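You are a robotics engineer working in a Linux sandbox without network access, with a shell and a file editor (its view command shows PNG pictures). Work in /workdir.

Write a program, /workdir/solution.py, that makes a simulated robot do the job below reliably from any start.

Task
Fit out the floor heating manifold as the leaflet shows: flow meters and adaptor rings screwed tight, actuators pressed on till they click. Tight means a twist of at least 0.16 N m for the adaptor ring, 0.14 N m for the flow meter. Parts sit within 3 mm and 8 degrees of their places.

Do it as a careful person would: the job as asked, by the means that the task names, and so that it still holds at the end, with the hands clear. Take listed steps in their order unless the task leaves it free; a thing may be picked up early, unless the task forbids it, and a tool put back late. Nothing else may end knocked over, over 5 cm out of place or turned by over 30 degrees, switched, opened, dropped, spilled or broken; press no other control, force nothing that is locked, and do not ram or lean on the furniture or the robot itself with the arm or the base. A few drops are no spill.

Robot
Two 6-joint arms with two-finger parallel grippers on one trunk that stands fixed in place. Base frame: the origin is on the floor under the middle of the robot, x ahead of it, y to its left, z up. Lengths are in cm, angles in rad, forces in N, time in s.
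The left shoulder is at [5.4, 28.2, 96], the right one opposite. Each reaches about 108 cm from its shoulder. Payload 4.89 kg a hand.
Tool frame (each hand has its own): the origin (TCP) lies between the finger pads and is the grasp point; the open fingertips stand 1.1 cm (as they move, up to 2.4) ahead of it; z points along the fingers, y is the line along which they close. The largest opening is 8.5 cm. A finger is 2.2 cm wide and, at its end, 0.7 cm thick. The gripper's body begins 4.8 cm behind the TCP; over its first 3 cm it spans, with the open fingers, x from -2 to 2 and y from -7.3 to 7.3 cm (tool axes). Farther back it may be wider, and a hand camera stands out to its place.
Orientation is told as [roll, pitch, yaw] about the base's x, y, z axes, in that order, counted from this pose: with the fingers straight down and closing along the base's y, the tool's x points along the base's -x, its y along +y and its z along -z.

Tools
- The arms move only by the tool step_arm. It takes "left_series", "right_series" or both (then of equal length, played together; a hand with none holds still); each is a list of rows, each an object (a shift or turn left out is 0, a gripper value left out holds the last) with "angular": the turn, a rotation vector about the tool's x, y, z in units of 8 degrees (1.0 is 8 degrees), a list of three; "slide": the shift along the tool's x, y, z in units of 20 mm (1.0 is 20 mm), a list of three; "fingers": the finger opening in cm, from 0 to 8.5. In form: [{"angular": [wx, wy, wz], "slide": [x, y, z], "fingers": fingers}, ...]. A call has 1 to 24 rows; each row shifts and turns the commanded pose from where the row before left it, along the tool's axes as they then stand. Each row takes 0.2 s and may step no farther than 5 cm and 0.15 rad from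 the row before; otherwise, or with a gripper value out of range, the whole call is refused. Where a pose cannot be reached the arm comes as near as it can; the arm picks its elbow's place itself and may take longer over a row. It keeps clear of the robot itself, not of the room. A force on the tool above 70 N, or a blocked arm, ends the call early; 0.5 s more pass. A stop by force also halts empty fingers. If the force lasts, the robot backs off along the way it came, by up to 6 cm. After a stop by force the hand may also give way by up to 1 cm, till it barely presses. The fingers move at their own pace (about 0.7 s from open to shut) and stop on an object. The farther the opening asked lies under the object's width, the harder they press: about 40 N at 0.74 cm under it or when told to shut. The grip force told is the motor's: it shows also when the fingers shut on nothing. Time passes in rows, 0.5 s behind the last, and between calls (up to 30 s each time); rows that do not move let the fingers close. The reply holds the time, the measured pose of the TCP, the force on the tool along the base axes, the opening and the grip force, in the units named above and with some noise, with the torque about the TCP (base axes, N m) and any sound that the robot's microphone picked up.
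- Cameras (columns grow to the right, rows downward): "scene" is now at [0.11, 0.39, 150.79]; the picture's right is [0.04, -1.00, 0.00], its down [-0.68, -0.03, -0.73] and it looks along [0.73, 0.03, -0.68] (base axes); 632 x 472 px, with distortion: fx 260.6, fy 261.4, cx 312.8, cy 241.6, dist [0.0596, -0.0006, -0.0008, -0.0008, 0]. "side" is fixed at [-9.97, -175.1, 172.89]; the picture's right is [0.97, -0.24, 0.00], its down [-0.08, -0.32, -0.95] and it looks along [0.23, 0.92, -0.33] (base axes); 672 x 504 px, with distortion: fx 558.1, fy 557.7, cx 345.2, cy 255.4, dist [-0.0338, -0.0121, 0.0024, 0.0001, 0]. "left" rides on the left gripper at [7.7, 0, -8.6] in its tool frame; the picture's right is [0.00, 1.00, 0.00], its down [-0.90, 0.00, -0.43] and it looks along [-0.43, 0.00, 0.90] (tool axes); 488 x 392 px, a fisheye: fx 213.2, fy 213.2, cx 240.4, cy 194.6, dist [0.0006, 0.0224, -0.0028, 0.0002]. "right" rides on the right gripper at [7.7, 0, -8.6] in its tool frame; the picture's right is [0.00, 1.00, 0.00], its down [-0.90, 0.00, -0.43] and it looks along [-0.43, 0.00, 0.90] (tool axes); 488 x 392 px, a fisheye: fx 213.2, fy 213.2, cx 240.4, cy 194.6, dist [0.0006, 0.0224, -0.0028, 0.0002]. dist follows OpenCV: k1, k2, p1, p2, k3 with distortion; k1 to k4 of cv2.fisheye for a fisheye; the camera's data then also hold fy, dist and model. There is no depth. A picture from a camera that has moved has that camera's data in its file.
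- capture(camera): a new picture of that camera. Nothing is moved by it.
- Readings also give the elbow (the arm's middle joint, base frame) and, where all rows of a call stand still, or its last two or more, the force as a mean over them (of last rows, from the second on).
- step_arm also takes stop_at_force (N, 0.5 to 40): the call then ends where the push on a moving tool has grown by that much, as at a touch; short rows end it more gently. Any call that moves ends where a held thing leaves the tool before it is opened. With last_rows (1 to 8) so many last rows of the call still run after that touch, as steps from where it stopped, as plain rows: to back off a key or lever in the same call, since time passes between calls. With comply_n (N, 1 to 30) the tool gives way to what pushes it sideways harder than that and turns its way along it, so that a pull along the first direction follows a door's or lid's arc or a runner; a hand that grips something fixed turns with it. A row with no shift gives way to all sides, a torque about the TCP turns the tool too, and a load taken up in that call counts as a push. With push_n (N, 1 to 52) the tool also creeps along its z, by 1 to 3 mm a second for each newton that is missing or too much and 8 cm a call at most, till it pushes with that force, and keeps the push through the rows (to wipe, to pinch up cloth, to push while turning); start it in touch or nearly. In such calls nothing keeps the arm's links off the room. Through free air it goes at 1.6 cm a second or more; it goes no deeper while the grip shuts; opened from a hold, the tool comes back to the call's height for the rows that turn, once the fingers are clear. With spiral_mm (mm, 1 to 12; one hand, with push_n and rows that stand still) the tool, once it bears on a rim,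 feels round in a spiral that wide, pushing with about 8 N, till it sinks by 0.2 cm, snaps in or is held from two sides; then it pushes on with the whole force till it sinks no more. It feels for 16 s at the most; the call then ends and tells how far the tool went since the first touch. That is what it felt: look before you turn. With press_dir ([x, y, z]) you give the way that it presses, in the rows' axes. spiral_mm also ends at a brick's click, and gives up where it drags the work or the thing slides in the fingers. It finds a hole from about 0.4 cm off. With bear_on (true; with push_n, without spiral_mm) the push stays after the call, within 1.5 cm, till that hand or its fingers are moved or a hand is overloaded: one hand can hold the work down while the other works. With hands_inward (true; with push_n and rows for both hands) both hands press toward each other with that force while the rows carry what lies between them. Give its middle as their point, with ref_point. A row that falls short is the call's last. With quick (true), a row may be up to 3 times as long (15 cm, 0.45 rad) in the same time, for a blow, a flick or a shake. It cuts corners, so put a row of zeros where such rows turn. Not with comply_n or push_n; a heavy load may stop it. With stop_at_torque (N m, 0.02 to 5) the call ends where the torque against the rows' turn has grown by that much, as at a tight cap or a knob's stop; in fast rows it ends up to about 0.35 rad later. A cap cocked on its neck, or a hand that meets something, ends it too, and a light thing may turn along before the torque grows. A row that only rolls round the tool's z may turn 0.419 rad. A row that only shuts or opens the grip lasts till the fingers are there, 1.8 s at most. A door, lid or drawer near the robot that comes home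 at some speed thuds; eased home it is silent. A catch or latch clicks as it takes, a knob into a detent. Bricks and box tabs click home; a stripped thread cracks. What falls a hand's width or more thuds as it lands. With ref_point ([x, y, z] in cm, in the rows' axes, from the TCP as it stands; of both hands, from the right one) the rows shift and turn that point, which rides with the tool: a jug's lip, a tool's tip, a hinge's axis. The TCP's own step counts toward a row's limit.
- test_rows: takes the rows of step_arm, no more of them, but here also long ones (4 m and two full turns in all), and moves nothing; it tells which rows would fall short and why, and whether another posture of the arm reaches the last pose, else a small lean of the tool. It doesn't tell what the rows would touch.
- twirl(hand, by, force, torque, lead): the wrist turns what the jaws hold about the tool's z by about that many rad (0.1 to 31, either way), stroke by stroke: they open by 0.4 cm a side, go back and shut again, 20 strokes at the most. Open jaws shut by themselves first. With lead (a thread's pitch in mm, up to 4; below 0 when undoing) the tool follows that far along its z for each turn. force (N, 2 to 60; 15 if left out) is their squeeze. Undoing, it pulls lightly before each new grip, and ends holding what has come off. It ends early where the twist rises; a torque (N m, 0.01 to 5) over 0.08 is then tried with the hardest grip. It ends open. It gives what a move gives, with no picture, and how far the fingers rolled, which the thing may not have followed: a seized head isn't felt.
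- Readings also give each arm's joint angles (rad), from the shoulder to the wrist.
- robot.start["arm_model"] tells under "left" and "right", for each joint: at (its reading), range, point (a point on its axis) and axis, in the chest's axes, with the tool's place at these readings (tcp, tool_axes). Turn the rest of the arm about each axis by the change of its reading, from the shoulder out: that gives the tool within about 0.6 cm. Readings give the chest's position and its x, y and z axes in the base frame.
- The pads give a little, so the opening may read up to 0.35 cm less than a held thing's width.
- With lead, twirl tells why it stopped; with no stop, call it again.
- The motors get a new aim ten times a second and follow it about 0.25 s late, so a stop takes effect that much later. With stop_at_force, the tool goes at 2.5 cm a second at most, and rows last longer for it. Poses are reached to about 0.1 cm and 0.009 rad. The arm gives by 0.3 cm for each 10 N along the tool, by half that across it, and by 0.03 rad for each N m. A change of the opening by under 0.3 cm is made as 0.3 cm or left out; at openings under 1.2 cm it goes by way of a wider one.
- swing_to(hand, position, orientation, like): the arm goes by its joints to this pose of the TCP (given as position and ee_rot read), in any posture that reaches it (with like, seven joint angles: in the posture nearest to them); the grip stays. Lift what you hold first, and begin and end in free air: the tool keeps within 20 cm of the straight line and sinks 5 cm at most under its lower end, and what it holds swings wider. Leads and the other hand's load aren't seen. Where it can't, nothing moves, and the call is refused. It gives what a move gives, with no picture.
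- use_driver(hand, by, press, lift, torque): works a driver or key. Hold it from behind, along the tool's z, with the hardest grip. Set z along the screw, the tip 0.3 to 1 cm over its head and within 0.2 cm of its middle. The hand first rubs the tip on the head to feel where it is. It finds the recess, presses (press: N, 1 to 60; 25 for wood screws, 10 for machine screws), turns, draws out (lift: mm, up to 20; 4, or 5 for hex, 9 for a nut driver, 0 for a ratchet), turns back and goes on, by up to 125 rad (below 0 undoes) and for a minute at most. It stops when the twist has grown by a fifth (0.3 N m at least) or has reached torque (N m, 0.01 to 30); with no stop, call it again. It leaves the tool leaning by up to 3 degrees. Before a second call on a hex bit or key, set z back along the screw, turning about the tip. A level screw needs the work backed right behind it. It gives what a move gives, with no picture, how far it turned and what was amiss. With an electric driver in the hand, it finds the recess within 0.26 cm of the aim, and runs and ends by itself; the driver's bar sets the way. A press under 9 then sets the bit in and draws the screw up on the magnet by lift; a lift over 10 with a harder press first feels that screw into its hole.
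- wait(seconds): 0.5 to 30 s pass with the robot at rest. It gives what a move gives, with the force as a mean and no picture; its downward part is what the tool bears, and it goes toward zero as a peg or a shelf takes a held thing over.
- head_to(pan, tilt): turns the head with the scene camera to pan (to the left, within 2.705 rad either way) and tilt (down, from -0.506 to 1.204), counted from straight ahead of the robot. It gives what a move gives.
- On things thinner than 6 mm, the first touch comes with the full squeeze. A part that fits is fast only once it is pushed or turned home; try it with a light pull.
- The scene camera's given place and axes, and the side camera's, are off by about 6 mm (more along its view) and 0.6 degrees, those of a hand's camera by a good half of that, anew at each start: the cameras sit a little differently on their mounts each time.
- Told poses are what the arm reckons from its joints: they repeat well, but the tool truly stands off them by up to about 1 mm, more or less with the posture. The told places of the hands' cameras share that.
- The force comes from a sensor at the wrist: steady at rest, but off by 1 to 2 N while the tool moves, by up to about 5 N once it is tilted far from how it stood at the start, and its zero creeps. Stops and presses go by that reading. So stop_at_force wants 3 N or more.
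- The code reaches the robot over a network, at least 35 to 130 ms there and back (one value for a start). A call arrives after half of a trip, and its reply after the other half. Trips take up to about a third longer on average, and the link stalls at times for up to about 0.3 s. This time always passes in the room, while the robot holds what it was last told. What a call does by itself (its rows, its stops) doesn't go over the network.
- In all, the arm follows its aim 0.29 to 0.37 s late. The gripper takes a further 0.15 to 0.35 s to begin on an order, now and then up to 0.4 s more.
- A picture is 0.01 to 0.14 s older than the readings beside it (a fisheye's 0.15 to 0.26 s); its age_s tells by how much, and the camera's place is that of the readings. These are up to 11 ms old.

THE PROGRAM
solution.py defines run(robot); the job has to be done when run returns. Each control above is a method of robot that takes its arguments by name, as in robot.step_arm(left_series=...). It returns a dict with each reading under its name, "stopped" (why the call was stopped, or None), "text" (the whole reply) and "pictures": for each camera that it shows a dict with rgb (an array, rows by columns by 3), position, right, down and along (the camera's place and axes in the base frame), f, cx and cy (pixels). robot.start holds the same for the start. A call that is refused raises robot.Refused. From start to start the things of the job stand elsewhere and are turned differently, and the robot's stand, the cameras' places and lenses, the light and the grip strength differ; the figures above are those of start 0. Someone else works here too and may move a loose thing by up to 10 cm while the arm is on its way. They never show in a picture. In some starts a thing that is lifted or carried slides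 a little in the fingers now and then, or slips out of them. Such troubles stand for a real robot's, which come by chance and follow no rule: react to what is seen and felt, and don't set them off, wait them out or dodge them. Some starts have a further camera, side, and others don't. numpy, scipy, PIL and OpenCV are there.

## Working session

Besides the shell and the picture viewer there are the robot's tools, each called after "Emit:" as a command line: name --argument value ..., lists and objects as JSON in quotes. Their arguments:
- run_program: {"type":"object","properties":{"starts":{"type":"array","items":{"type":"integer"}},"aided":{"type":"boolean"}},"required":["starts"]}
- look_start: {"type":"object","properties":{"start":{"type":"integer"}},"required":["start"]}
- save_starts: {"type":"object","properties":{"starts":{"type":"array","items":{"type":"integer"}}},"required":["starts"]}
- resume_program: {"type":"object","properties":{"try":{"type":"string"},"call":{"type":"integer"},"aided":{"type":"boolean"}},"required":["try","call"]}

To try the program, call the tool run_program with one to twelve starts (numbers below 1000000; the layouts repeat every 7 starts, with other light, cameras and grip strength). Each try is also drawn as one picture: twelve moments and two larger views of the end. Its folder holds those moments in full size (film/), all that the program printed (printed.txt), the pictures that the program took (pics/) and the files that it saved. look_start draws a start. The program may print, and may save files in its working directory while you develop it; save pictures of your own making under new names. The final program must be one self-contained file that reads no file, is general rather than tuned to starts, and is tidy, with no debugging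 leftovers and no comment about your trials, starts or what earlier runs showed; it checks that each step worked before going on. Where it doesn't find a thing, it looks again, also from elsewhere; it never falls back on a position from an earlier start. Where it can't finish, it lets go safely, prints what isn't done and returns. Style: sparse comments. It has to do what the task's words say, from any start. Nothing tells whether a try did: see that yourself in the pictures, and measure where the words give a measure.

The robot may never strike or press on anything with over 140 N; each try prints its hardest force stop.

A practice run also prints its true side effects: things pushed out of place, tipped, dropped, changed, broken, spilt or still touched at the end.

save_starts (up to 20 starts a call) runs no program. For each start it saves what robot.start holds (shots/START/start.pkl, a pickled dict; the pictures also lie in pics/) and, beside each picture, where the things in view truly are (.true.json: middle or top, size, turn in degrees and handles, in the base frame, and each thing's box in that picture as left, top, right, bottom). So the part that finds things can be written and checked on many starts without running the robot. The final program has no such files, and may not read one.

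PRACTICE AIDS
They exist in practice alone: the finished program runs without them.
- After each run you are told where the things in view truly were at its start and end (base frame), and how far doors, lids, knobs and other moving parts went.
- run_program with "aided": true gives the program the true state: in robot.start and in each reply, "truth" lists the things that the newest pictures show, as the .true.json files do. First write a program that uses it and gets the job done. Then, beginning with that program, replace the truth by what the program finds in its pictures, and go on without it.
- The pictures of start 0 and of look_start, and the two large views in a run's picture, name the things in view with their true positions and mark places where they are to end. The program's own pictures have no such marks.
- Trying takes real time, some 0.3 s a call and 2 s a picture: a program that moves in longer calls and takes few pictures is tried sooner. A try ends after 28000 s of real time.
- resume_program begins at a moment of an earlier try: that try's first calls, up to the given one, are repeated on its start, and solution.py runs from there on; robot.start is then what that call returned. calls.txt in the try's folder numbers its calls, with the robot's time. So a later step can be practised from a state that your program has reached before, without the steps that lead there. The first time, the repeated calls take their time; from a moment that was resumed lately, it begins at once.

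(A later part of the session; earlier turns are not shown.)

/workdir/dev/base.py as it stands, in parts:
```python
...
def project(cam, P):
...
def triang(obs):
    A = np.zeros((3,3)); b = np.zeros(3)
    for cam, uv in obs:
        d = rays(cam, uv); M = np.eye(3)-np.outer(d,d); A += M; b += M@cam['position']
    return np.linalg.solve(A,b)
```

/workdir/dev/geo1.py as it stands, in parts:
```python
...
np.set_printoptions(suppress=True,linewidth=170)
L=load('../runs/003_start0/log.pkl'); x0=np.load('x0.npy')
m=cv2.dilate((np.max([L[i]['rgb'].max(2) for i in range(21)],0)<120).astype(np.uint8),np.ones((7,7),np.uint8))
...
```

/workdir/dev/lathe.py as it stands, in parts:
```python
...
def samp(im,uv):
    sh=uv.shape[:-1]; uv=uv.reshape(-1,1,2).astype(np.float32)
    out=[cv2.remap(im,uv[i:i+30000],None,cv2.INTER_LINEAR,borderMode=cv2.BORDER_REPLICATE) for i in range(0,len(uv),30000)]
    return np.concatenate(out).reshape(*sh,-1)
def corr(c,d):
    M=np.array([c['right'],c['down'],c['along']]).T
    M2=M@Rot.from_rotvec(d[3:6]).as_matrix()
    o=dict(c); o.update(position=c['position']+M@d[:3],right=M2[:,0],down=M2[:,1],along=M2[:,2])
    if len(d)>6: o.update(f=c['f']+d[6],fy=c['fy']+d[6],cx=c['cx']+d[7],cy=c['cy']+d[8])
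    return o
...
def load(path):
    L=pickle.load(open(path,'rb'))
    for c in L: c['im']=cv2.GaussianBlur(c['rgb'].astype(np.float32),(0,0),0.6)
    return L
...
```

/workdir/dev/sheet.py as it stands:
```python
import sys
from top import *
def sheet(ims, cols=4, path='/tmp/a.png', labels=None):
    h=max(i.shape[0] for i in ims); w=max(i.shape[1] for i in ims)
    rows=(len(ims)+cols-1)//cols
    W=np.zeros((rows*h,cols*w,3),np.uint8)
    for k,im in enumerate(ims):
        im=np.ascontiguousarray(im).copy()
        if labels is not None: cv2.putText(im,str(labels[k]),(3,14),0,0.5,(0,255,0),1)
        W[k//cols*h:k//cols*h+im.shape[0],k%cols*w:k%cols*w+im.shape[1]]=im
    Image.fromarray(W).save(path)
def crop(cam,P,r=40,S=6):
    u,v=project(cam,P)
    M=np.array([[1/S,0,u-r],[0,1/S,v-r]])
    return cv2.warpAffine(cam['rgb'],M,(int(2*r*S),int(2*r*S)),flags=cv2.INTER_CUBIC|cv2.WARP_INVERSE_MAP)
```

Emit:
run_program --starts '[1,2,3,4]' --aided true

```text
start 1: the program ran to its end; ended at 13 s after 15 calls; force stops 0; side effects: none; picture: runs/009_start1/film.png
truly, at the start (base frame, cm): valve insert middle [73.5, 49.5, 75.5], turned -106.0 degrees; locking collar middle [71.3, -4.0, 75.1], turned -69.0 degrees; valve insert middle [66.3, 36.3, 75.5], turned -73.0 degrees; locking collar middle [68.6, -12.9, 75.1], turned -84.0 degrees; valve insert middle [67.8, 23.2, 75.5], turned -68.0 degrees; locking collar middle [72.4, -28.3, 75.1], turned -98.0 degrees; red thermometer middle [79.5, -22.1, 76.2], turned -103.0 degrees; blue thermometer middle [81.1, -15.2, 76.2], turned -103.0 degrees; adaptor ring middle [85.0, 51.1, 74.9], turned -103.0 degrees; zone actuator middle [96.5, 37.2, 76.6], turned -58.0 degrees; flow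 meter middle [86.9, -14.5, 78.8], turned -103.0 degrees; adaptor ring middle [79.4, 44.4, 74.9], turned -107.0 degrees; zone actuator middle [92.4, 46.6, 76.6], turned -86.0 degrees; flow meter middle [85.7, -19.8, 78.8], turned -103.0 degrees; adaptor ring middle [73.4, 34.3, 74.9], turned -108.0 degrees; zone actuator middle [83.6, 24.9, 76.6], turned -67.0 degrees
truly, at the end (base frame, cm): valve insert middle [73.5, 49.5, 75.5], turned -106.0 degrees; locking collar middle [71.3, -4.0, 75.1], turned -69.0 degrees; valve insert middle [66.3, 36.3, 75.5], turned -73.0 degrees; locking collar middle [68.6, -12.9, 75.1], turned -84.0 degrees; valve insert middle [67.8, 23.2, 75.5], turned -68.0 degrees; locking collar middle [72.4, -28.3, 75.1], turned -98.0 degrees; red thermometer middle [79.5, -22.1, 76.2], turned -103.0 degrees; blue thermometer middle [81.1, -15.2, 76.2], turned -103.0 degrees; adaptor ring middle [85.0, 51.1, 74.9], turned -103.0 degrees; zone actuator middle [96.5, 37.2, 76.6], turned -58.0 degrees; flow meter middle [86.9, -14.5, 78.8], turned -103.0 degrees; adaptor ring middle [79.4, 44.4, 74.9], turned -107.0 degrees; zone actuator middle [92.4, 46.6, 76.6], turned -86.0 degrees; flow meter middle [85.7, -19.8, 78.8], turned -103.0 degrees; adaptor ring middle [73.4, 34.3, 74.9], turned -108.0 degrees; zone actuator middle [83.6, 24.9, 76.6], turned -67.0 degrees
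1798461305.5443423 1798461322.3679495 13.1

start 2: the program ran to its end; ended at 13 s after 15 calls; force stops 0; side effects: none; picture: runs/009_start2/film.png
truly, at the start (base frame, cm): valve insert middle [73.7, 33.1, 75.5], turned -104.0 degrees; locking collar middle [71.3, -13.6, 75.1], turned -115.0 degrees; valve insert middle [72.7, 25.2, 75.5], turned -127.0 degrees; locking collar middle [77.0, -21.7, 75.1], turned -71.0 degrees; valve insert middle [73.5, 13.0, 75.5], turned -76.0 degrees; locking collar middle [69.1, -24.8, 75.1], turned -61.0 degrees; red thermometer middle [88.8, -35.0, 76.2], turned -70.0 degrees; blue thermometer middle [86.4, -28.5, 76.2], turned -70.0 degrees; adaptor ring middle [70.8, 40.4, 74.9], turned -115.0 degrees; zone actuator middle [86.7, 41.4, 76.6], turned -56.0 degrees; flow meter middle [90.9, -24.7, 78.8], turned -70.0 degrees; adaptor ring middle [79.6, 36.4, 74.9], turned -98.0 degrees; zone actuator middle [100.1, 26.9, 76.6], turned -71.0 degrees; flow meter middle [92.8, -29.9, 78.8], turned -70.0 degrees; adaptor ring middle [67.2, 16.4, 74.9], turned -63.0 degrees; zone actuator middle [86.5, 29.9, 76.6], turned -78.0 degrees
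truly, at the end (base frame, cm): valve insert middle [73.7, 33.1, 75.5], turned -104.0 degrees; locking collar middle [71.3, -13.6, 75.1], turned -115.0 degrees; valve insert middle [72.7, 25.2, 75.5], turned -127.0 degrees; locking collar middle [77.0, -21.7, 75.1], turned -71.0 degrees; valve insert middle [73.5, 13.0, 75.5], turned -76.0 degrees; locking collar middle [69.1, -24.8, 75.1], turned -61.0 degrees; red thermometer middle [88.8, -35.0, 76.2], turned -70.0 degrees; blue thermometer middle [86.4, -28.5, 76.2], turned -70.0 degrees; adaptor ring middle [70.8, 40.4, 74.9], turned -115.0 degrees; zone actuator middle [86.7, 41.4, 76.6], turned -56.0 degrees; flow meter middle [90.9, -24.7, 78.8], turned -70.0 degrees; adaptor ring middle [79.6, 36.4, 74.9], turned -98.0 degrees; zone actuator middle [100.1, 26.9, 76.6], turned -71.0 degrees; flow meter middle [92.8, -29.9, 78.8], turned -70.0 degrees; adaptor ring middle [67.2, 16.4, 74.9], turned -63.0 degrees; zone actuator middle [86.5, 29.9, 76.6], turned -78.0 degrees
1798461306.2326696 1798461322.2796736 12.4

start 3: the program ran to its end; ended at 13 s after 15 calls; force stops 0; side effects: none; picture: runs/009_start3/film.png
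truly, at the start (base frame, cm): valve insert middle [67.7, 36.3, 75.5], turned -84.0 degrees; locking collar middle [84.7, -17.8, 75.1], turned -74.0 degrees; valve insert middle [72.3, 31.0, 75.5], turned -107.0 degrees; locking collar middle [76.4, -18.4, 75.1], turned -87.0 degrees; valve insert middle [68.0, 11.5, 75.5], turned -105.0 degrees; locking collar middle [73.9, -23.4, 75.1], turned -88.0 degrees; red thermometer middle [87.4, -36.0, 76.2], turned -94.0 degrees; blue thermometer middle [87.8, -29.0, 76.2], turned -94.0 degrees; adaptor ring middle [82.3, 42.9, 74.9], turned -63.0 degrees; zone actuator middle [99.6, 29.5, 76.6], turned -102.0 degrees; flow meter middle [93.4, -27.4, 78.8], turned -94.0 degrees; adaptor ring middle [78.0, 34.8, 74.9], turned -73.0 degrees; zone actuator middle [86.5, 34.1, 76.6], turned -91.0 degrees; flow meter middle [93.1, -32.8, 78.8], turned -94.0 degrees; adaptor ring middle [72.2, 17.7, 74.9], turned -66.0 degrees; zone actuator middle [88.9, 24.1, 76.6], turned -52.0 degrees
truly, at the end (base frame, cm): valve insert middle [67.7, 36.3, 75.5], turned -84.0 degrees; locking collar middle [84.7, -17.8, 75.1], turned -74.0 degrees; valve insert middle [72.3, 31.0, 75.5], turned -107.0 degrees; locking collar middle [76.4, -18.4, 75.1], turned -87.0 degrees; valve insert middle [68.0, 11.5, 75.5], turned -105.0 degrees; locking collar middle [73.9, -23.4, 75.1], turned -88.0 degrees; red thermometer middle [87.4, -36.0, 76.2], turned -94.0 degrees; blue thermometer middle [87.8, -29.0, 76.2], turned -94.0 degrees; adaptor ring middle [82.3, 42.9, 74.9], turned -63.0 degrees; zone actuator middle [99.6, 29.5, 76.6], turned -102.0 degrees; flow meter middle [93.4, -27.4, 78.8], turned -94.0 degrees; adaptor ring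 middle [78.0, 34.8, 74.9], turned -73.0 degrees; zone actuator middle [86.5, 34.1, 76.6], turned -91.0 degrees; flow meter middle [93.1, -32.8, 78.8], turned -94.0 degrees; adaptor ring middle [72.2, 17.7, 74.9], turned -66.0 degrees; zone actuator middle [88.9, 24.1, 76.6], turned -52.0 degrees
1798461302.8848867 1798461319.5591311 12.7

start 4: the program ran to its end; ended at 13 s after 15 calls; force stops 0; side effects: none; picture: runs/009_start4/film.png
truly, at the start (base frame, cm): valve insert middle [73.7, 26.2, 75.5], turned -115.0 degrees; locking collar middle [64.7, -31.8, 75.1], turned -82.0 degrees; valve insert middle [74.8, 19.1, 75.5], turned -84.0 degrees; locking collar middle [77.5, -27.6, 75.1], turned -64.0 degrees; locking collar middle [79.9, -35.6, 75.1], turned -102.0 degrees; red thermometer middle [91.3, -41.3, 76.2], turned -95.0 degrees; blue thermometer middle [91.9, -34.3, 76.2], turned -95.0 degrees; adaptor ring middle [87.4, 20.7, 74.9], turned -79.0 degrees; zone actuator middle [88.2, 30.2, 76.6], turned -79.0 degrees; flow meter middle [97.5, -32.8, 78.8], turned -95.0 degrees; adaptor ring middle [74.0, 9.6, 74.9], turned -111.0 degrees; zone actuator middle [98.4, 18.9, 76.6], turned -118.0 degrees; flow meter middle [97.1, -38.3, 78.8], turned -95.0 degrees; adaptor ring middle [82.0, 9.7, 74.9], turned -115.0 degrees; zone actuator middle [88.6, 10.3, 76.6], turned -93.0 degrees; flow meter middle [96.6, -43.8, 78.8], turned -95.0 degrees
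truly, at the end (base frame, cm): valve insert middle [73.7, 26.2, 75.5], turned -115.0 degrees; locking collar middle [64.7, -31.8, 75.1], turned -82.0 degrees; valve insert middle [74.8, 19.1, 75.5], turned -84.0 degrees; locking collar middle [77.5, -27.6, 75.1], turned -64.0 degrees; valve insert middle [84.2, 4.3, 75.5], turned -100.0 degrees; locking collar middle [79.9, -35.6, 75.1], turned -102.0 degrees; red thermometer middle [91.3, -41.3, 76.2], turned -95.0 degrees; blue thermometer middle [91.9, -34.3, 76.2], turned -95.0 degrees; adaptor ring middle [87.4, 20.7, 74.9], turned -79.0 degrees; zone actuator middle [88.2, 30.2, 76.6], turned -79.0 degrees; flow meter middle [97.5, -32.8, 78.8], turned -95.0 degrees; adaptor ring middle [74.0, 9.6, 74.9], turned -111.0 degrees; zone actuator middle [98.4, 18.9, 76.6], turned -118.0 degrees; flow meter middle [97.1, -38.3, 78.8], turned -95.0 degrees; adaptor ring middle [82.0, 9.7, 74.9], turned -115.0 degrees; zone actuator middle [88.6, 10.3, 76.6], turned -93.0 degrees
1798461302.8737237 1798461319.260473 12.7
```

```bash
cd /workdir; tail -n 3 runs/*_start[1-4]/printed.txt
```

```text
==> runs/009_start1/printed.txt <==
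1798461305.5443423 1798461322.3679495 13.1

==> runs/009_start2/printed.txt <==
1798461306.2326696 1798461322.2796736 12.4

==> runs/009_start3/printed.txt <==
1798461302.8848867 1798461319.5591311 12.7

==> runs/009_start4/printed.txt <==
1798461302.8737237 1798461319.260473 12.7
```

Emit:
run_program --starts '[0,5,6,7,8,9,10,11]' --aided true

```text
start 0: the program ran to its end; ended at 12 s after 15 calls; force stops 0; side effects: none; picture: runs/010_start0/film.png
truly, at the start (base frame, cm): valve insert middle [72.6, 37.0, 75.5], turned -69.0 degrees; locking collar middle [80.4, -22.7, 75.1], turned -83.0 degrees; valve insert middle [64.1, 27.3, 75.5], turned -83.0 degrees; locking collar middle [73.1, -26.3, 75.1], turned -100.0 degrees; valve insert middle [73.1, 10.7, 75.5], turned -54.0 degrees; locking collar middle [68.3, -33.7, 75.1], turned -51.0 degrees; red thermometer middle [92.7, -26.7, 76.2], turned -101.0 degrees; blue thermometer middle [94.0, -19.9, 76.2], turned -101.0 degrees; adaptor ring middle [73.2, 43.7, 74.9], turned -122.0 degrees; zone actuator middle [94.7, 29.6, 76.6], turned -71.0 degrees; flow meter middle [99.8, -18.9, 78.8], turned -101.0 degrees; adaptor ring middle [72.0, 26.7, 74.9], turned -103.0 degrees; zone actuator middle [90.1, 36.6, 76.6], turned -111.0 degrees; flow meter middle [98.8, -24.3, 78.8], turned -101.0 degrees; adaptor ring middle [81.3, 19.7, 74.9], turned -63.0 degrees; zone actuator middle [86.3, 29.2, 76.6], turned -91.0 degrees
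truly, at the end (base frame, cm): valve insert middle [72.6, 37.0, 75.5], turned -69.0 degrees; locking collar middle [80.4, -22.7, 75.1], turned -83.0 degrees; valve insert middle [64.1, 27.3, 75.5], turned -83.0 degrees; locking collar middle [73.1, -26.3, 75.1], turned -100.0 degrees; valve insert middle [73.1, 10.7, 75.5], turned -54.0 degrees; locking collar middle [68.3, -33.7, 75.1], turned -51.0 degrees; red thermometer middle [92.7, -26.7, 76.2], turned -101.0 degrees; blue thermometer middle [94.0, -19.9, 76.2], turned -101.0 degrees; adaptor ring middle [73.2, 43.7, 74.9], turned -122.0 degrees; zone actuator middle [94.7, 29.6, 76.6], turned -71.0 degrees; flow meter middle [99.8, -18.9, 78.8], turned -101.0 degrees; adaptor ring middle [72.0, 26.7, 74.9], turned -103.0 degrees; zone actuator middle [90.1, 36.6, 76.6], turned -111.0 degrees; flow meter middle [98.8, -24.3, 78.8], turned -101.0 degrees; adaptor ring middle [81.3, 19.7, 74.9], turned -63.0 degrees; zone actuator middle [86.3, 29.2, 76.6], turned -91.0 degrees
1798461652.213099 1798461667.1726966 12.0

start 5: the program ran to its end; ended at 13 s after 15 calls; force stops 0; side effects: none; picture: runs/010_start5/film.png
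truly, at the start (base frame, cm): valve insert middle [74.2, 13.0, 75.5], turned -112.0 degrees; locking collar middle [77.7, -38.4, 75.1], turned -87.0 degrees; locking collar middle [65.3, -40.1, 75.1], turned -74.0 degrees; valve insert middle [67.5, 3.0, 75.5], turned -60.0 degrees; locking collar middle [78.9, -59.3, 75.1], turned -98.0 degrees; red thermometer middle [88.1, -47.8, 76.2], turned -71.0 degrees; blue thermometer middle [85.8, -41.1, 76.2], turned -71.0 degrees; adaptor ring middle [67.7, 15.4, 74.9], turned -62.0 degrees; zone actuator middle [90.0, 21.7, 76.6], turned -72.0 degrees; flow meter middle [90.3, -37.5, 78.8], turned -71.0 degrees; adaptor ring middle [86.2, 10.5, 74.9], turned -93.0 degrees; zone actuator middle [97.3, 13.9, 76.6], turned -64.0 degrees; flow meter middle [92.1, -42.7, 78.8], turned -71.0 degrees; adaptor ring middle [74.7, 7.5, 74.9], turned -100.0 degrees; zone actuator middle [90.7, 1.2, 76.6], turned -97.0 degrees; flow meter middle [93.9, -47.9, 78.8], turned -71.0 degrees
truly, at the end (base frame, cm): valve insert middle [74.2, 13.0, 75.5], turned -112.0 degrees; locking collar middle [77.7, -38.4, 75.1], turned -87.0 degrees; valve insert middle [82.4, -3.2, 75.5], turned -56.0 degrees; locking collar middle [65.3, -40.1, 75.1], turned -74.0 degrees; valve insert middle [67.5, 3.0, 75.5], turned -60.0 degrees; locking collar middle [78.9, -59.3, 75.1], turned -98.0 degrees; red thermometer middle [88.1, -47.8, 76.2], turned -71.0 degrees; blue thermometer middle [85.8, -41.1, 76.2], turned -71.0 degrees; adaptor ring middle [67.7, 15.4, 74.9], turned -62.0 degrees; zone actuator middle [90.0, 21.7, 76.6], turned -72.0 degrees; flow meter middle [90.3, -37.5, 78.8], turned -71.0 degrees; adaptor ring middle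 [86.2, 10.5, 74.9], turned -93.0 degrees; zone actuator middle [97.3, 13.9, 76.6], turned -64.0 degrees; flow meter middle [92.1, -42.7, 78.8], turned -71.0 degrees; adaptor ring middle [74.7, 7.5, 74.9], turned -100.0 degrees; zone actuator middle [90.7, 1.2, 76.6], turned -97.0 degrees
1798461653.7773986 1798461669.5489247 12.7

start 6: the program ran to its end; ended at 12 s after 15 calls; force stops 0; side effects: none; picture: runs/010_start6/film.png
truly, at the start (base frame, cm): valve insert middle [65.4, 31.7, 75.5], turned -105.0 degrees; locking collar middle [67.7, -10.9, 75.1], turned -98.0 degrees; valve insert middle [67.2, 16.9, 75.5], turned -56.0 degrees; locking collar middle [69.7, -17.8, 75.1], turned -70.0 degrees; valve insert middle [74.4, 17.9, 75.5], turned -64.0 degrees; locking collar middle [80.5, -22.6, 75.1], turned -66.0 degrees; red thermometer middle [90.3, -25.6, 76.2], turned -127.0 degrees; blue thermometer middle [94.4, -20.0, 76.2], turned -127.0 degrees; adaptor ring middle [74.0, 43.7, 74.9], turned -67.0 degrees; zone actuator middle [89.3, 39.9, 76.6], turned -98.0 degrees; flow meter middle [100.0, -21.7, 78.8], turned -127.0 degrees; adaptor ring middle [76.1, 32.2, 74.9], turned -85.0 degrees; zone actuator middle [88.6, 33.2, 76.6], turned -112.0 degrees; flow meter middle [96.8, -26.1, 78.8], turned -127.0 degrees; adaptor ring middle [69.7, 24.0, 74.9], turned -76.0 degrees; zone actuator middle [97.3, 26.8, 76.6], turned -69.0 degrees
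truly, at the end (base frame, cm): valve insert middle [65.4, 31.7, 75.5], turned -105.0 degrees; locking collar middle [67.7, -10.9, 75.1], turned -98.0 degrees; valve insert middle [67.2, 16.9, 75.5], turned -56.0 degrees; locking collar middle [69.7, -17.8, 75.1], turned -70.0 degrees; valve insert middle [74.4, 17.9, 75.5], turned -64.0 degrees; locking collar middle [80.5, -22.6, 75.1], turned -66.0 degrees; red thermometer middle [90.3, -25.6, 76.2], turned -127.0 degrees; blue thermometer middle [94.4, -20.0, 76.2], turned -127.0 degrees; adaptor ring middle [74.0, 43.7, 74.9], turned -67.0 degrees; zone actuator middle [89.3, 39.9, 76.6], turned -98.0 degrees; flow meter middle [100.0, -21.7, 78.8], turned -127.0 degrees; adaptor ring middle [76.1, 32.2, 74.9], turned -85.0 degrees; zone actuator middle [88.6, 33.2, 76.6], turned -112.0 degrees; flow meter middle [96.8, -26.1, 78.8], turned -127.0 degrees; adaptor ring middle [69.7, 24.0, 74.9], turned -76.0 degrees; zone actuator middle [97.3, 26.8, 76.6], turned -69.0 degrees
1798461653.4767714 1798461669.5259354 12.0

start 7: the program ran to its end; ended at 13 s after 15 calls; force stops 0; side effects: none; picture: runs/010_start7/film.png
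truly, at the start (base frame, cm): valve insert middle [72.6, 37.0, 75.5], turned -69.0 degrees; locking collar middle [80.4, -22.7, 75.1], turned -83.0 degrees; valve insert middle [64.1, 27.3, 75.5], turned -83.0 degrees; locking collar middle [73.1, -26.3, 75.1], turned -100.0 degrees; valve insert middle [73.1, 10.7, 75.5], turned -54.0 degrees; locking collar middle [68.3, -33.7, 75.1], turned -51.0 degrees; red thermometer middle [92.7, -26.7, 76.2], turned -101.0 degrees; blue thermometer middle [94.0, -19.9, 76.2], turned -101.0 degrees; adaptor ring middle [73.2, 43.7, 74.9], turned -122.0 degrees; zone actuator middle [94.7, 29.6, 76.6], turned -71.0 degrees; flow meter middle [99.8, -18.9, 78.8], turned -101.0 degrees; adaptor ring middle [72.0, 26.7, 74.9], turned -103.0 degrees; zone actuator middle [90.1, 36.6, 76.6], turned -111.0 degrees; flow meter middle [98.8, -24.3, 78.8], turned -101.0 degrees; adaptor ring middle [81.3, 19.7, 74.9], turned -63.0 degrees; zone actuator middle [86.3, 29.2, 76.6], turned -91.0 degrees
truly, at the end (base frame, cm): valve insert middle [72.6, 37.0, 75.5], turned -69.0 degrees; locking collar middle [80.4, -22.7, 75.1], turned -83.0 degrees; valve insert middle [64.1, 27.3, 75.5], turned -83.0 degrees; locking collar middle [73.1, -26.3, 75.1], turned -100.0 degrees; valve insert middle [73.1, 10.7, 75.5], turned -54.0 degrees; locking collar middle [68.3, -33.7, 75.1], turned -51.0 degrees; red thermometer middle [92.7, -26.7, 76.2], turned -101.0 degrees; blue thermometer middle [94.0, -19.9, 76.2], turned -101.0 degrees; adaptor ring middle [73.2, 43.7, 74.9], turned -122.0 degrees; zone actuator middle [94.7, 29.6, 76.6], turned -71.0 degrees; flow meter middle [99.8, -18.9, 78.8], turned -101.0 degrees; adaptor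 ring middle [72.0, 26.7, 74.9], turned -103.0 degrees; zone actuator middle [90.1, 36.6, 76.6], turned -111.0 degrees; flow meter middle [98.8, -24.3, 78.8], turned -101.0 degrees; adaptor ring middle [81.3, 19.7, 74.9], turned -63.0 degrees; zone actuator middle [86.3, 29.2, 76.6], turned -91.0 degrees
1798461649.3490472 1798461665.1011364 12.8

start 8: the program ran to its end; ended at 14 s after 15 calls; force stops 0; side effects: none; picture: runs/010_start8/film.png
truly, at the start (base frame, cm): valve insert middle [73.5, 49.5, 75.5], turned -106.0 degrees; locking collar middle [71.3, -4.0, 75.1], turned -69.0 degrees; valve insert middle [66.3, 36.3, 75.5], turned -73.0 degrees; locking collar middle [68.6, -12.9, 75.1], turned -84.0 degrees; valve insert middle [67.8, 23.2, 75.5], turned -68.0 degrees; locking collar middle [72.4, -28.3, 75.1], turned -98.0 degrees; red thermometer middle [79.5, -22.1, 76.2], turned -103.0 degrees; blue thermometer middle [81.1, -15.2, 76.2], turned -103.0 degrees; adaptor ring middle [85.0, 51.1, 74.9], turned -103.0 degrees; zone actuator middle [96.5, 37.2, 76.6], turned -58.0 degrees; flow meter middle [86.9, -14.5, 78.8], turned -103.0 degrees; adaptor ring middle [79.4, 44.4, 74.9], turned -107.0 degrees; zone actuator middle [92.4, 46.6, 76.6], turned -86.0 degrees; flow meter middle [85.7, -19.8, 78.8], turned -103.0 degrees; adaptor ring middle [73.4, 34.3, 74.9], turned -108.0 degrees; zone actuator middle [83.6, 24.9, 76.6], turned -67.0 degrees
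truly, at the end (base frame, cm): valve insert middle [73.5, 49.5, 75.5], turned -106.0 degrees; locking collar middle [71.3, -4.0, 75.1], turned -69.0 degrees; valve insert middle [66.3, 36.3, 75.5], turned -73.0 degrees; locking collar middle [68.6, -12.9, 75.1], turned -84.0 degrees; valve insert middle [67.8, 23.2, 75.5], turned -68.0 degrees; locking collar middle [72.4, -28.3, 75.1], turned -98.0 degrees; red thermometer middle [79.5, -22.1, 76.2], turned -103.0 degrees; blue thermometer middle [81.1, -15.2, 76.2], turned -103.0 degrees; adaptor ring middle [85.0, 51.1, 74.9], turned -103.0 degrees; zone actuator middle [96.5, 37.2, 76.6], turned -58.0 degrees; flow meter middle [86.9, -14.5, 78.8], turned -103.0 degrees; adaptor ring middle [79.4, 44.4, 74.9], turned -107.0 degrees; zone actuator middle [92.4, 46.6, 76.6], turned -86.0 degrees; flow meter middle [85.7, -19.8, 78.8], turned -103.0 degrees; adaptor ring middle [73.4, 34.3, 74.9], turned -108.0 degrees; zone actuator middle [83.6, 24.9, 76.6], turned -67.0 degrees
1798461630.6854897 1798461647.6709776 13.6

start 9: the program ran to its end; ended at 13 s after 15 calls; force stops 0; side effects: none; picture: runs/010_start9/film.png
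truly, at the start (base frame, cm): valve insert middle [73.7, 33.1, 75.5], turned -104.0 degrees; locking collar middle [71.3, -13.6, 75.1], turned -115.0 degrees; valve insert middle [72.7, 25.2, 75.5], turned -127.0 degrees; locking collar middle [77.0, -21.7, 75.1], turned -71.0 degrees; valve insert middle [73.5, 13.0, 75.5], turned -76.0 degrees; locking collar middle [69.1, -24.8, 75.1], turned -61.0 degrees; red thermometer middle [88.8, -35.0, 76.2], turned -70.0 degrees; blue thermometer middle [86.4, -28.5, 76.2], turned -70.0 degrees; adaptor ring middle [70.8, 40.4, 74.9], turned -115.0 degrees; zone actuator middle [86.7, 41.4, 76.6], turned -56.0 degrees; flow meter middle [90.9, -24.7, 78.8], turned -70.0 degrees; adaptor ring middle [79.6, 36.4, 74.9], turned -98.0 degrees; zone actuator middle [100.1, 26.9, 76.6], turned -71.0 degrees; flow meter middle [92.8, -29.9, 78.8], turned -70.0 degrees; adaptor ring middle [67.2, 16.4, 74.9], turned -63.0 degrees; zone actuator middle [86.5, 29.9, 76.6], turned -78.0 degrees
truly, at the end (base frame, cm): valve insert middle [73.7, 33.1, 75.5], turned -104.0 degrees; locking collar middle [71.3, -13.6, 75.1], turned -115.0 degrees; valve insert middle [72.7, 25.2, 75.5], turned -127.0 degrees; locking collar middle [77.0, -21.7, 75.1], turned -71.0 degrees; valve insert middle [73.5, 13.0, 75.5], turned -76.0 degrees; locking collar middle [69.1, -24.8, 75.1], turned -61.0 degrees; red thermometer middle [88.8, -35.0, 76.2], turned -70.0 degrees; blue thermometer middle [86.4, -28.5, 76.2], turned -70.0 degrees; adaptor ring middle [70.8, 40.4, 74.9], turned -115.0 degrees; zone actuator middle [86.7, 41.4, 76.6], turned -56.0 degrees; flow meter middle [90.9, -24.7, 78.8], turned -70.0 degrees; adaptor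 ring middle [79.6, 36.4, 74.9], turned -98.0 degrees; zone actuator middle [100.1, 26.9, 76.6], turned -71.0 degrees; flow meter middle [92.8, -29.9, 78.8], turned -70.0 degrees; adaptor ring middle [67.2, 16.4, 74.9], turned -63.0 degrees; zone actuator middle [86.5, 29.9, 76.6], turned -78.0 degrees
1798461629.2449477 1798461645.8721077 12.9

start 10: the program ran to its end; ended at 13 s after 15 calls; force stops 0; side effects: none; picture: runs/010_start10/film.png
truly, at the start (base frame, cm): valve insert middle [67.7, 36.3, 75.5], turned -84.0 degrees; locking collar middle [84.7, -17.8, 75.1], turned -74.0 degrees; valve insert middle [72.3, 31.0, 75.5], turned -107.0 degrees; locking collar middle [76.4, -18.4, 75.1], turned -87.0 degrees; valve insert middle [68.0, 11.5, 75.5], turned -105.0 degrees; locking collar middle [73.9, -23.4, 75.1], turned -88.0 degrees; red thermometer middle [87.4, -36.0, 76.2], turned -94.0 degrees; blue thermometer middle [87.8, -29.0, 76.2], turned -94.0 degrees; adaptor ring middle [82.3, 42.9, 74.9], turned -63.0 degrees; zone actuator middle [99.6, 29.5, 76.6], turned -102.0 degrees; flow meter middle [93.4, -27.4, 78.8], turned -94.0 degrees; adaptor ring middle [78.0, 34.8, 74.9], turned -73.0 degrees; zone actuator middle [86.5, 34.1, 76.6], turned -91.0 degrees; flow meter middle [93.1, -32.8, 78.8], turned -94.0 degrees; adaptor ring middle [72.2, 17.7, 74.9], turned -66.0 degrees; zone actuator middle [88.9, 24.1, 76.6], turned -52.0 degrees
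truly, at the end (base frame, cm): valve insert middle [67.7, 36.3, 75.5], turned -84.0 degrees; locking collar middle [84.7, -17.8, 75.1], turned -74.0 degrees; valve insert middle [72.3, 31.0, 75.5], turned -107.0 degrees; locking collar middle [76.4, -18.4, 75.1], turned -87.0 degrees; valve insert middle [68.0, 11.5, 75.5], turned -105.0 degrees; locking collar middle [73.9, -23.4, 75.1], turned -88.0 degrees; red thermometer middle [87.4, -36.0, 76.2], turned -94.0 degrees; blue thermometer middle [87.8, -29.0, 76.2], turned -94.0 degrees; adaptor ring middle [82.3, 42.9, 74.9], turned -63.0 degrees; zone actuator middle [99.6, 29.5, 76.6], turned -102.0 degrees; flow meter middle [93.4, -27.4, 78.8], turned -94.0 degrees; adaptor ring middle [78.0, 34.8, 74.9], turned -73.0 degrees; zone actuator middle [86.5, 34.1, 76.6], turned -91.0 degrees; flow meter middle [93.1, -32.8, 78.8], turned -94.0 degrees; adaptor ring middle [72.2, 17.7, 74.9], turned -66.0 degrees; zone actuator middle [88.9, 24.1, 76.6], turned -52.0 degrees
1798461630.884049 1798461647.8312545 12.6

start 11: the program ran to its end; ended at 13 s after 15 calls; force stops 0; side effects: none; picture: runs/010_start11/film.png
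truly, at the start (base frame, cm): valve insert middle [73.7, 26.2, 75.5], turned -115.0 degrees; locking collar middle [64.7, -31.8, 75.1], turned -82.0 degrees; valve insert middle [74.8, 19.1, 75.5], turned -84.0 degrees; locking collar middle [77.5, -27.6, 75.1], turned -64.0 degrees; locking collar middle [79.9, -35.6, 75.1], turned -102.0 degrees; red thermometer middle [91.3, -41.3, 76.2], turned -95.0 degrees; blue thermometer middle [91.9, -34.3, 76.2], turned -95.0 degrees; adaptor ring middle [87.4, 20.7, 74.9], turned -79.0 degrees; zone actuator middle [88.2, 30.2, 76.6], turned -79.0 degrees; flow meter middle [97.5, -32.8, 78.8], turned -95.0 degrees; adaptor ring middle [74.0, 9.6, 74.9], turned -111.0 degrees; zone actuator middle [98.4, 18.9, 76.6], turned -118.0 degrees; flow meter middle [97.1, -38.3, 78.8], turned -95.0 degrees; adaptor ring middle [82.0, 9.7, 74.9], turned -115.0 degrees; zone actuator middle [88.6, 10.3, 76.6], turned -93.0 degrees; flow meter middle [96.6, -43.8, 78.8], turned -95.0 degrees
truly, at the end (base frame, cm): valve insert middle [73.7, 26.2, 75.5], turned -115.0 degrees; locking collar middle [64.7, -31.8, 75.1], turned -82.0 degrees; valve insert middle [74.8, 19.1, 75.5], turned -84.0 degrees; locking collar middle [77.5, -27.6, 75.1], turned -64.0 degrees; valve insert middle [84.2, 4.3, 75.5], turned -100.0 degrees; locking collar middle [79.9, -35.6, 75.1], turned -102.0 degrees; red thermometer middle [91.3, -41.3, 76.2], turned -95.0 degrees; blue thermometer middle [91.9, -34.3, 76.2], turned -95.0 degrees; adaptor ring middle [87.4, 20.7, 74.9], turned -79.0 degrees; zone actuator middle [88.2, 30.2, 76.6], turned -79.0 degrees; flow meter middle [97.5, -32.8, 78.8], turned -95.0 degrees; adaptor ring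 middle [74.0, 9.6, 74.9], turned -111.0 degrees; zone actuator middle [98.4, 18.9, 76.6], turned -118.0 degrees; flow meter middle [97.1, -38.3, 78.8], turned -95.0 degrees; adaptor ring middle [82.0, 9.7, 74.9], turned -115.0 degrees; zone actuator middle [88.6, 10.3, 76.6], turned -93.0 degrees
1798461627.443152 1798461643.6679695 12.3
```

```bash
cd /workdir; tail -qn 1 runs/010*/printed.txt; cd dev; python -c "
from lathe import *
import glob
ims=[]
for s in range(12):
    L=load(glob.glob('../runs/0[01][09]_start%d/log.pkl'%s)[0]); ims.append(L[5]['rgb'])
sheet(ims,4,labels=range(12))
"
```

```text
1798461652.213099 1798461667.1726966 12.0
1798461630.884049 1798461647.8312545 12.6
1798461627.443152 1798461643.6679695 12.3
1798461653.7773986 1798461669.5489247 12.7
1798461653.4767714 1798461669.5259354 12.0
1798461649.3490472 1798461665.1011364 12.8
1798461630.6854897 1798461647.6709776 13.6
1798461629.2449477 1798461645.8721077 12.9
```

View /tmp/a.png

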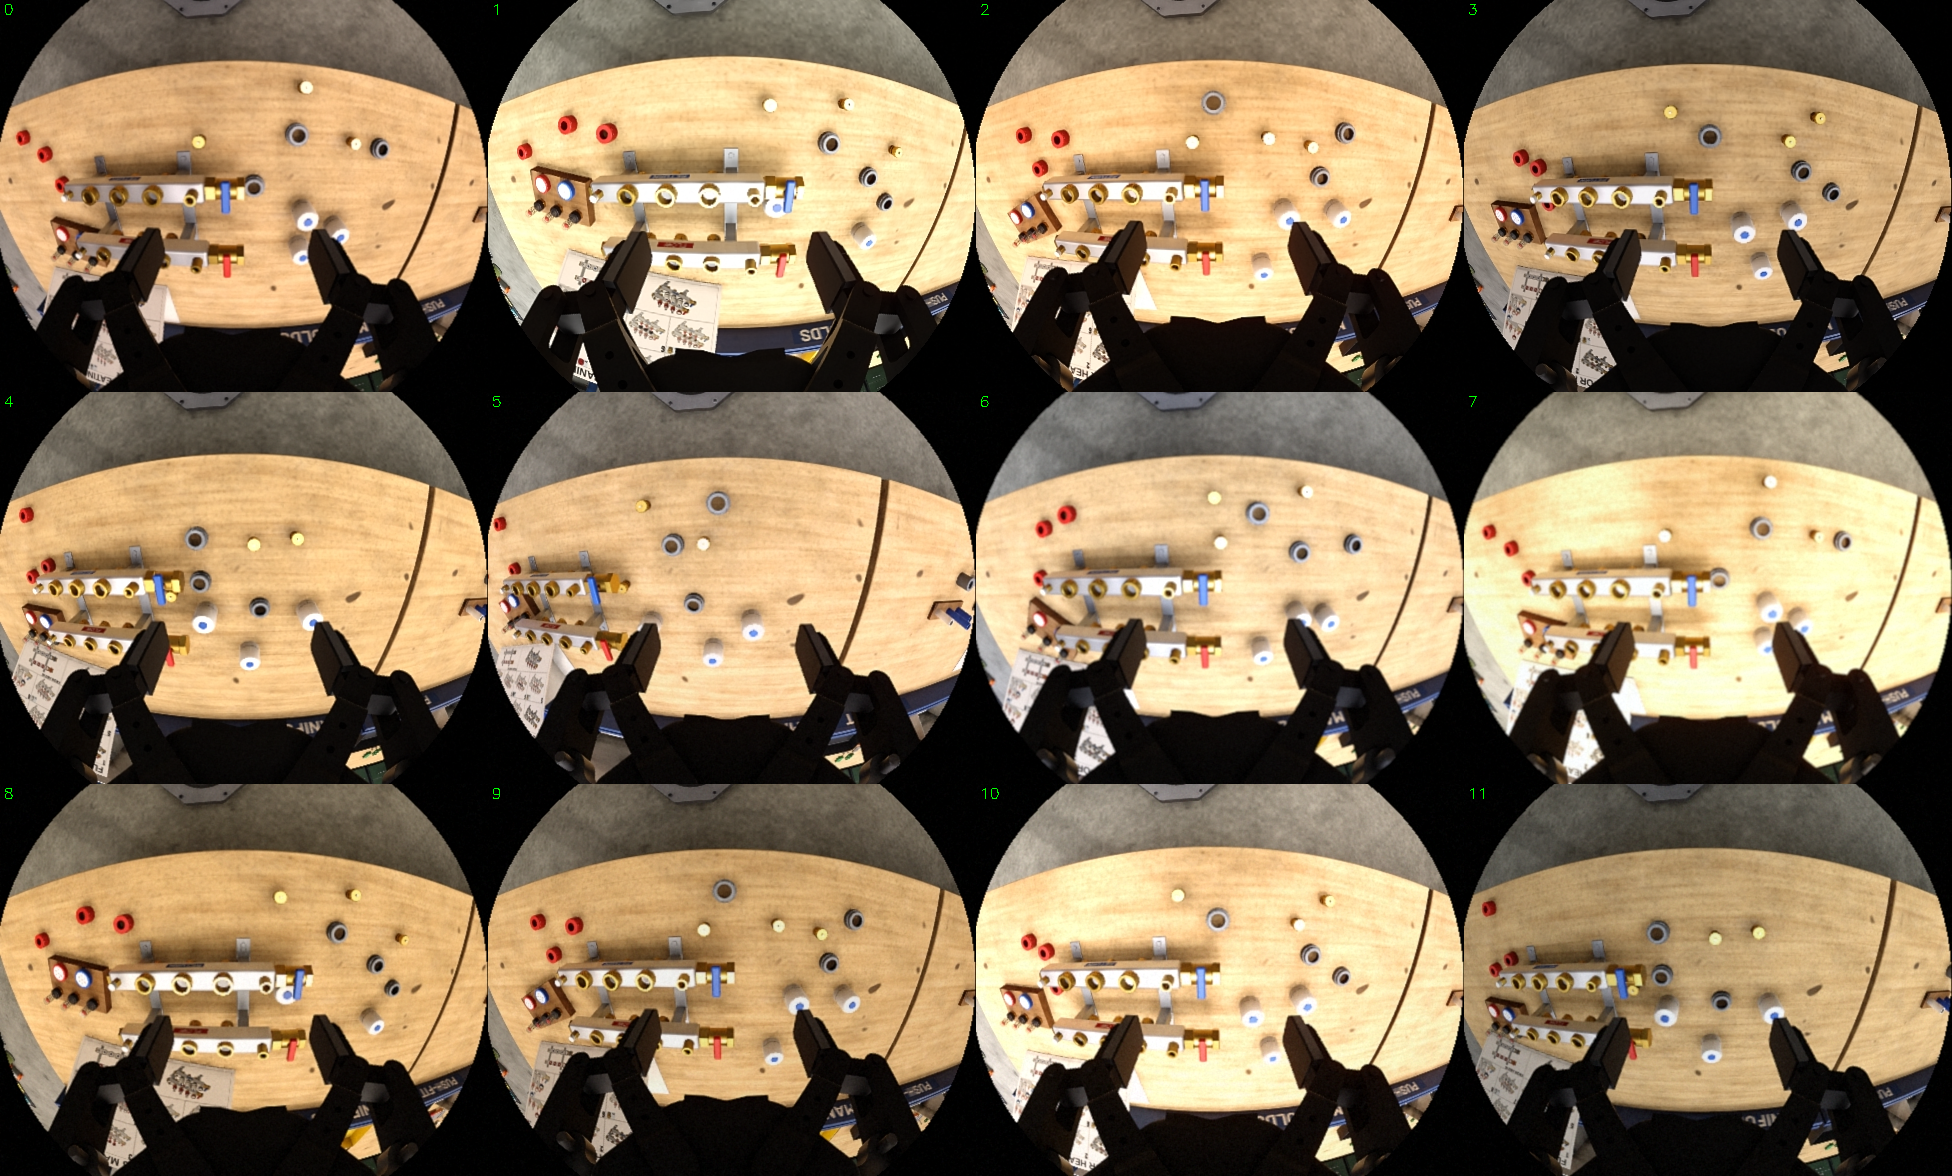

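```bash
cd /workdir/dev
cat > man0.py <<'E'
from lathe import *
np.set_printoptions(suppress=True,linewidth=170)
L=load('../runs/003_start0/log.pkl'); x0=np.load('x0.npy')
dL=np.array([0.33,0.0,0.43,-0.002,0.002,-0.007])
L=[corr(c,x0[19:25] if c['side']=='right' else dL) for c in L]
print(x0[:3])
def elev(c,o,u,v,w,h,S=25):
    a=np.arange(w[0],w[1],1/S); b=np.arange(h[1],h[0],-1/S)
    P=o+a[None,:,None]*u+b[:,None,None]*v
    im=samp(c['rgb'],project(c,P)).copy()
    for k in range(int(w[0]),int(w[1])+1):
        x=int((k-w[0])*S); cv2.line(im,(x,0),(x,6),(0,255,0),1)
        if k%2==0: cv2.putText(im,str(k),(x-6,18),0,.35,(0,255,0),1); im[::6,min(x,im.shape[1]-1)]=(0,255,0)
    for k in range(int(h[0]),int(h[1])+1):
        y=int((h[1]-k)*S); cv2.line(im,(0,y),(6,y),(0,255,0),1)
        if k%2==0: cv2.putText(im,str(k),(8,y+4),0,.35,(0,255,0),1); im[min(y,im.shape[0]-1),::6]=(0,255,0)
    return im
if __name__=='__main__':
    ims=[cv2.resize(L[i]['rgb'],None,fx=1.5,fy=1.5,interpolation=cv2.INTER_CUBIC)[:470] for i in (8,9,13,34,35,6)]
    sheet(ims,3)
E
python man0.py
```

```text
[79.42318167 -1.47218155  0.00013374]
```

View /tmp/a.png

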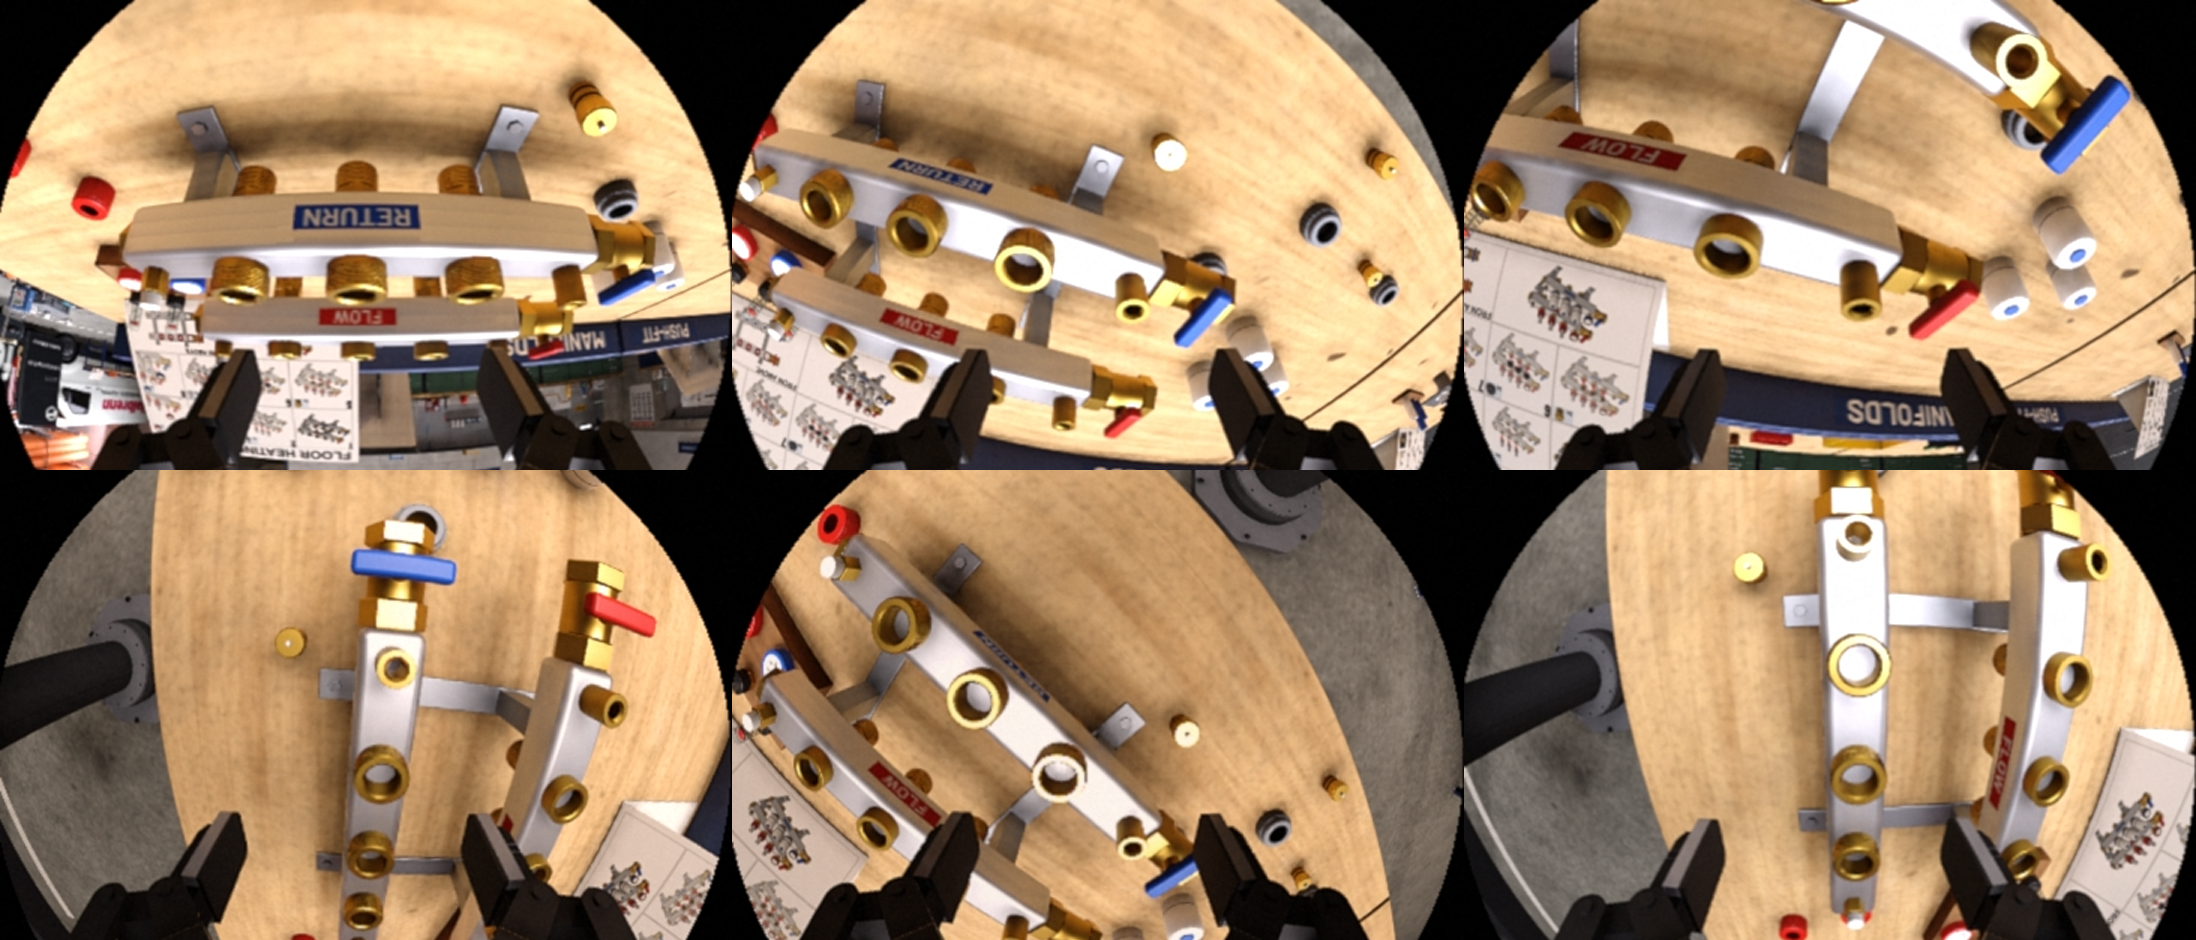

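```bash
cd /workdir/dev; cat > man1.py <<'E'
from man0 import *
X,Y,Z=np.eye(3); o=np.array([79.47,-1.5,74.0])
ims=[elev(L[8],o-1.6*X,Y,Z,(-16,22),(-1,13),25),elev(L[8],o,Y,Z,(-16,22),(-1,13),25),
 elev(L[9],o,Y,Z,(-16,22),(-1,13),25),elev(L[13],o+11*X,Y,Z,(-16,22),(0,14),25),
 elev(L[32],o+6.5*Z,Y,X,(-16,22),(-5,15),25),elev(L[34],o+10*Z,Y,X,(-16,22),(-5,15),25),
 ]
sheet(ims,2)
print('handle',[triang([(L[34],np.array(a)/1.5),(L[9],np.array(b)/1.5)])-o for a,b in [((404,563-470),(1204-732,318))]])
print('red handle',[triang([(L[34],np.array(a)/1.5),(L[13],np.array(b)/1.5)])-o for a,b in [((622,612-470),(1946-1464,310))]])
print('vent',[triang([(L[35],np.array(a)/1.5),(L[9],np.array(b)/1.5)])-o for a,b in [((832-732,568-470),(750-732,190))]]) 
print('vent',[triang([(L[6],np.array(a)/1.5),(L[9],np.array(b)/1.5)])-o for a,b in [((1857-1464,918-470),(750-732,190))]]) 
E
python man1.py
```

```text
[79.42318167 -1.47218155  0.00013374]
handle [array([ 0.03150969, 16.97919828,  9.05942673])]
red handle [array([10.67095247, 16.82315475, 11.35878385])]
vent [array([ -0.10104795, -11.117574  ,  10.13156483])]
vent [array([  0.11100896, -11.41713576,   9.83326277])]
```

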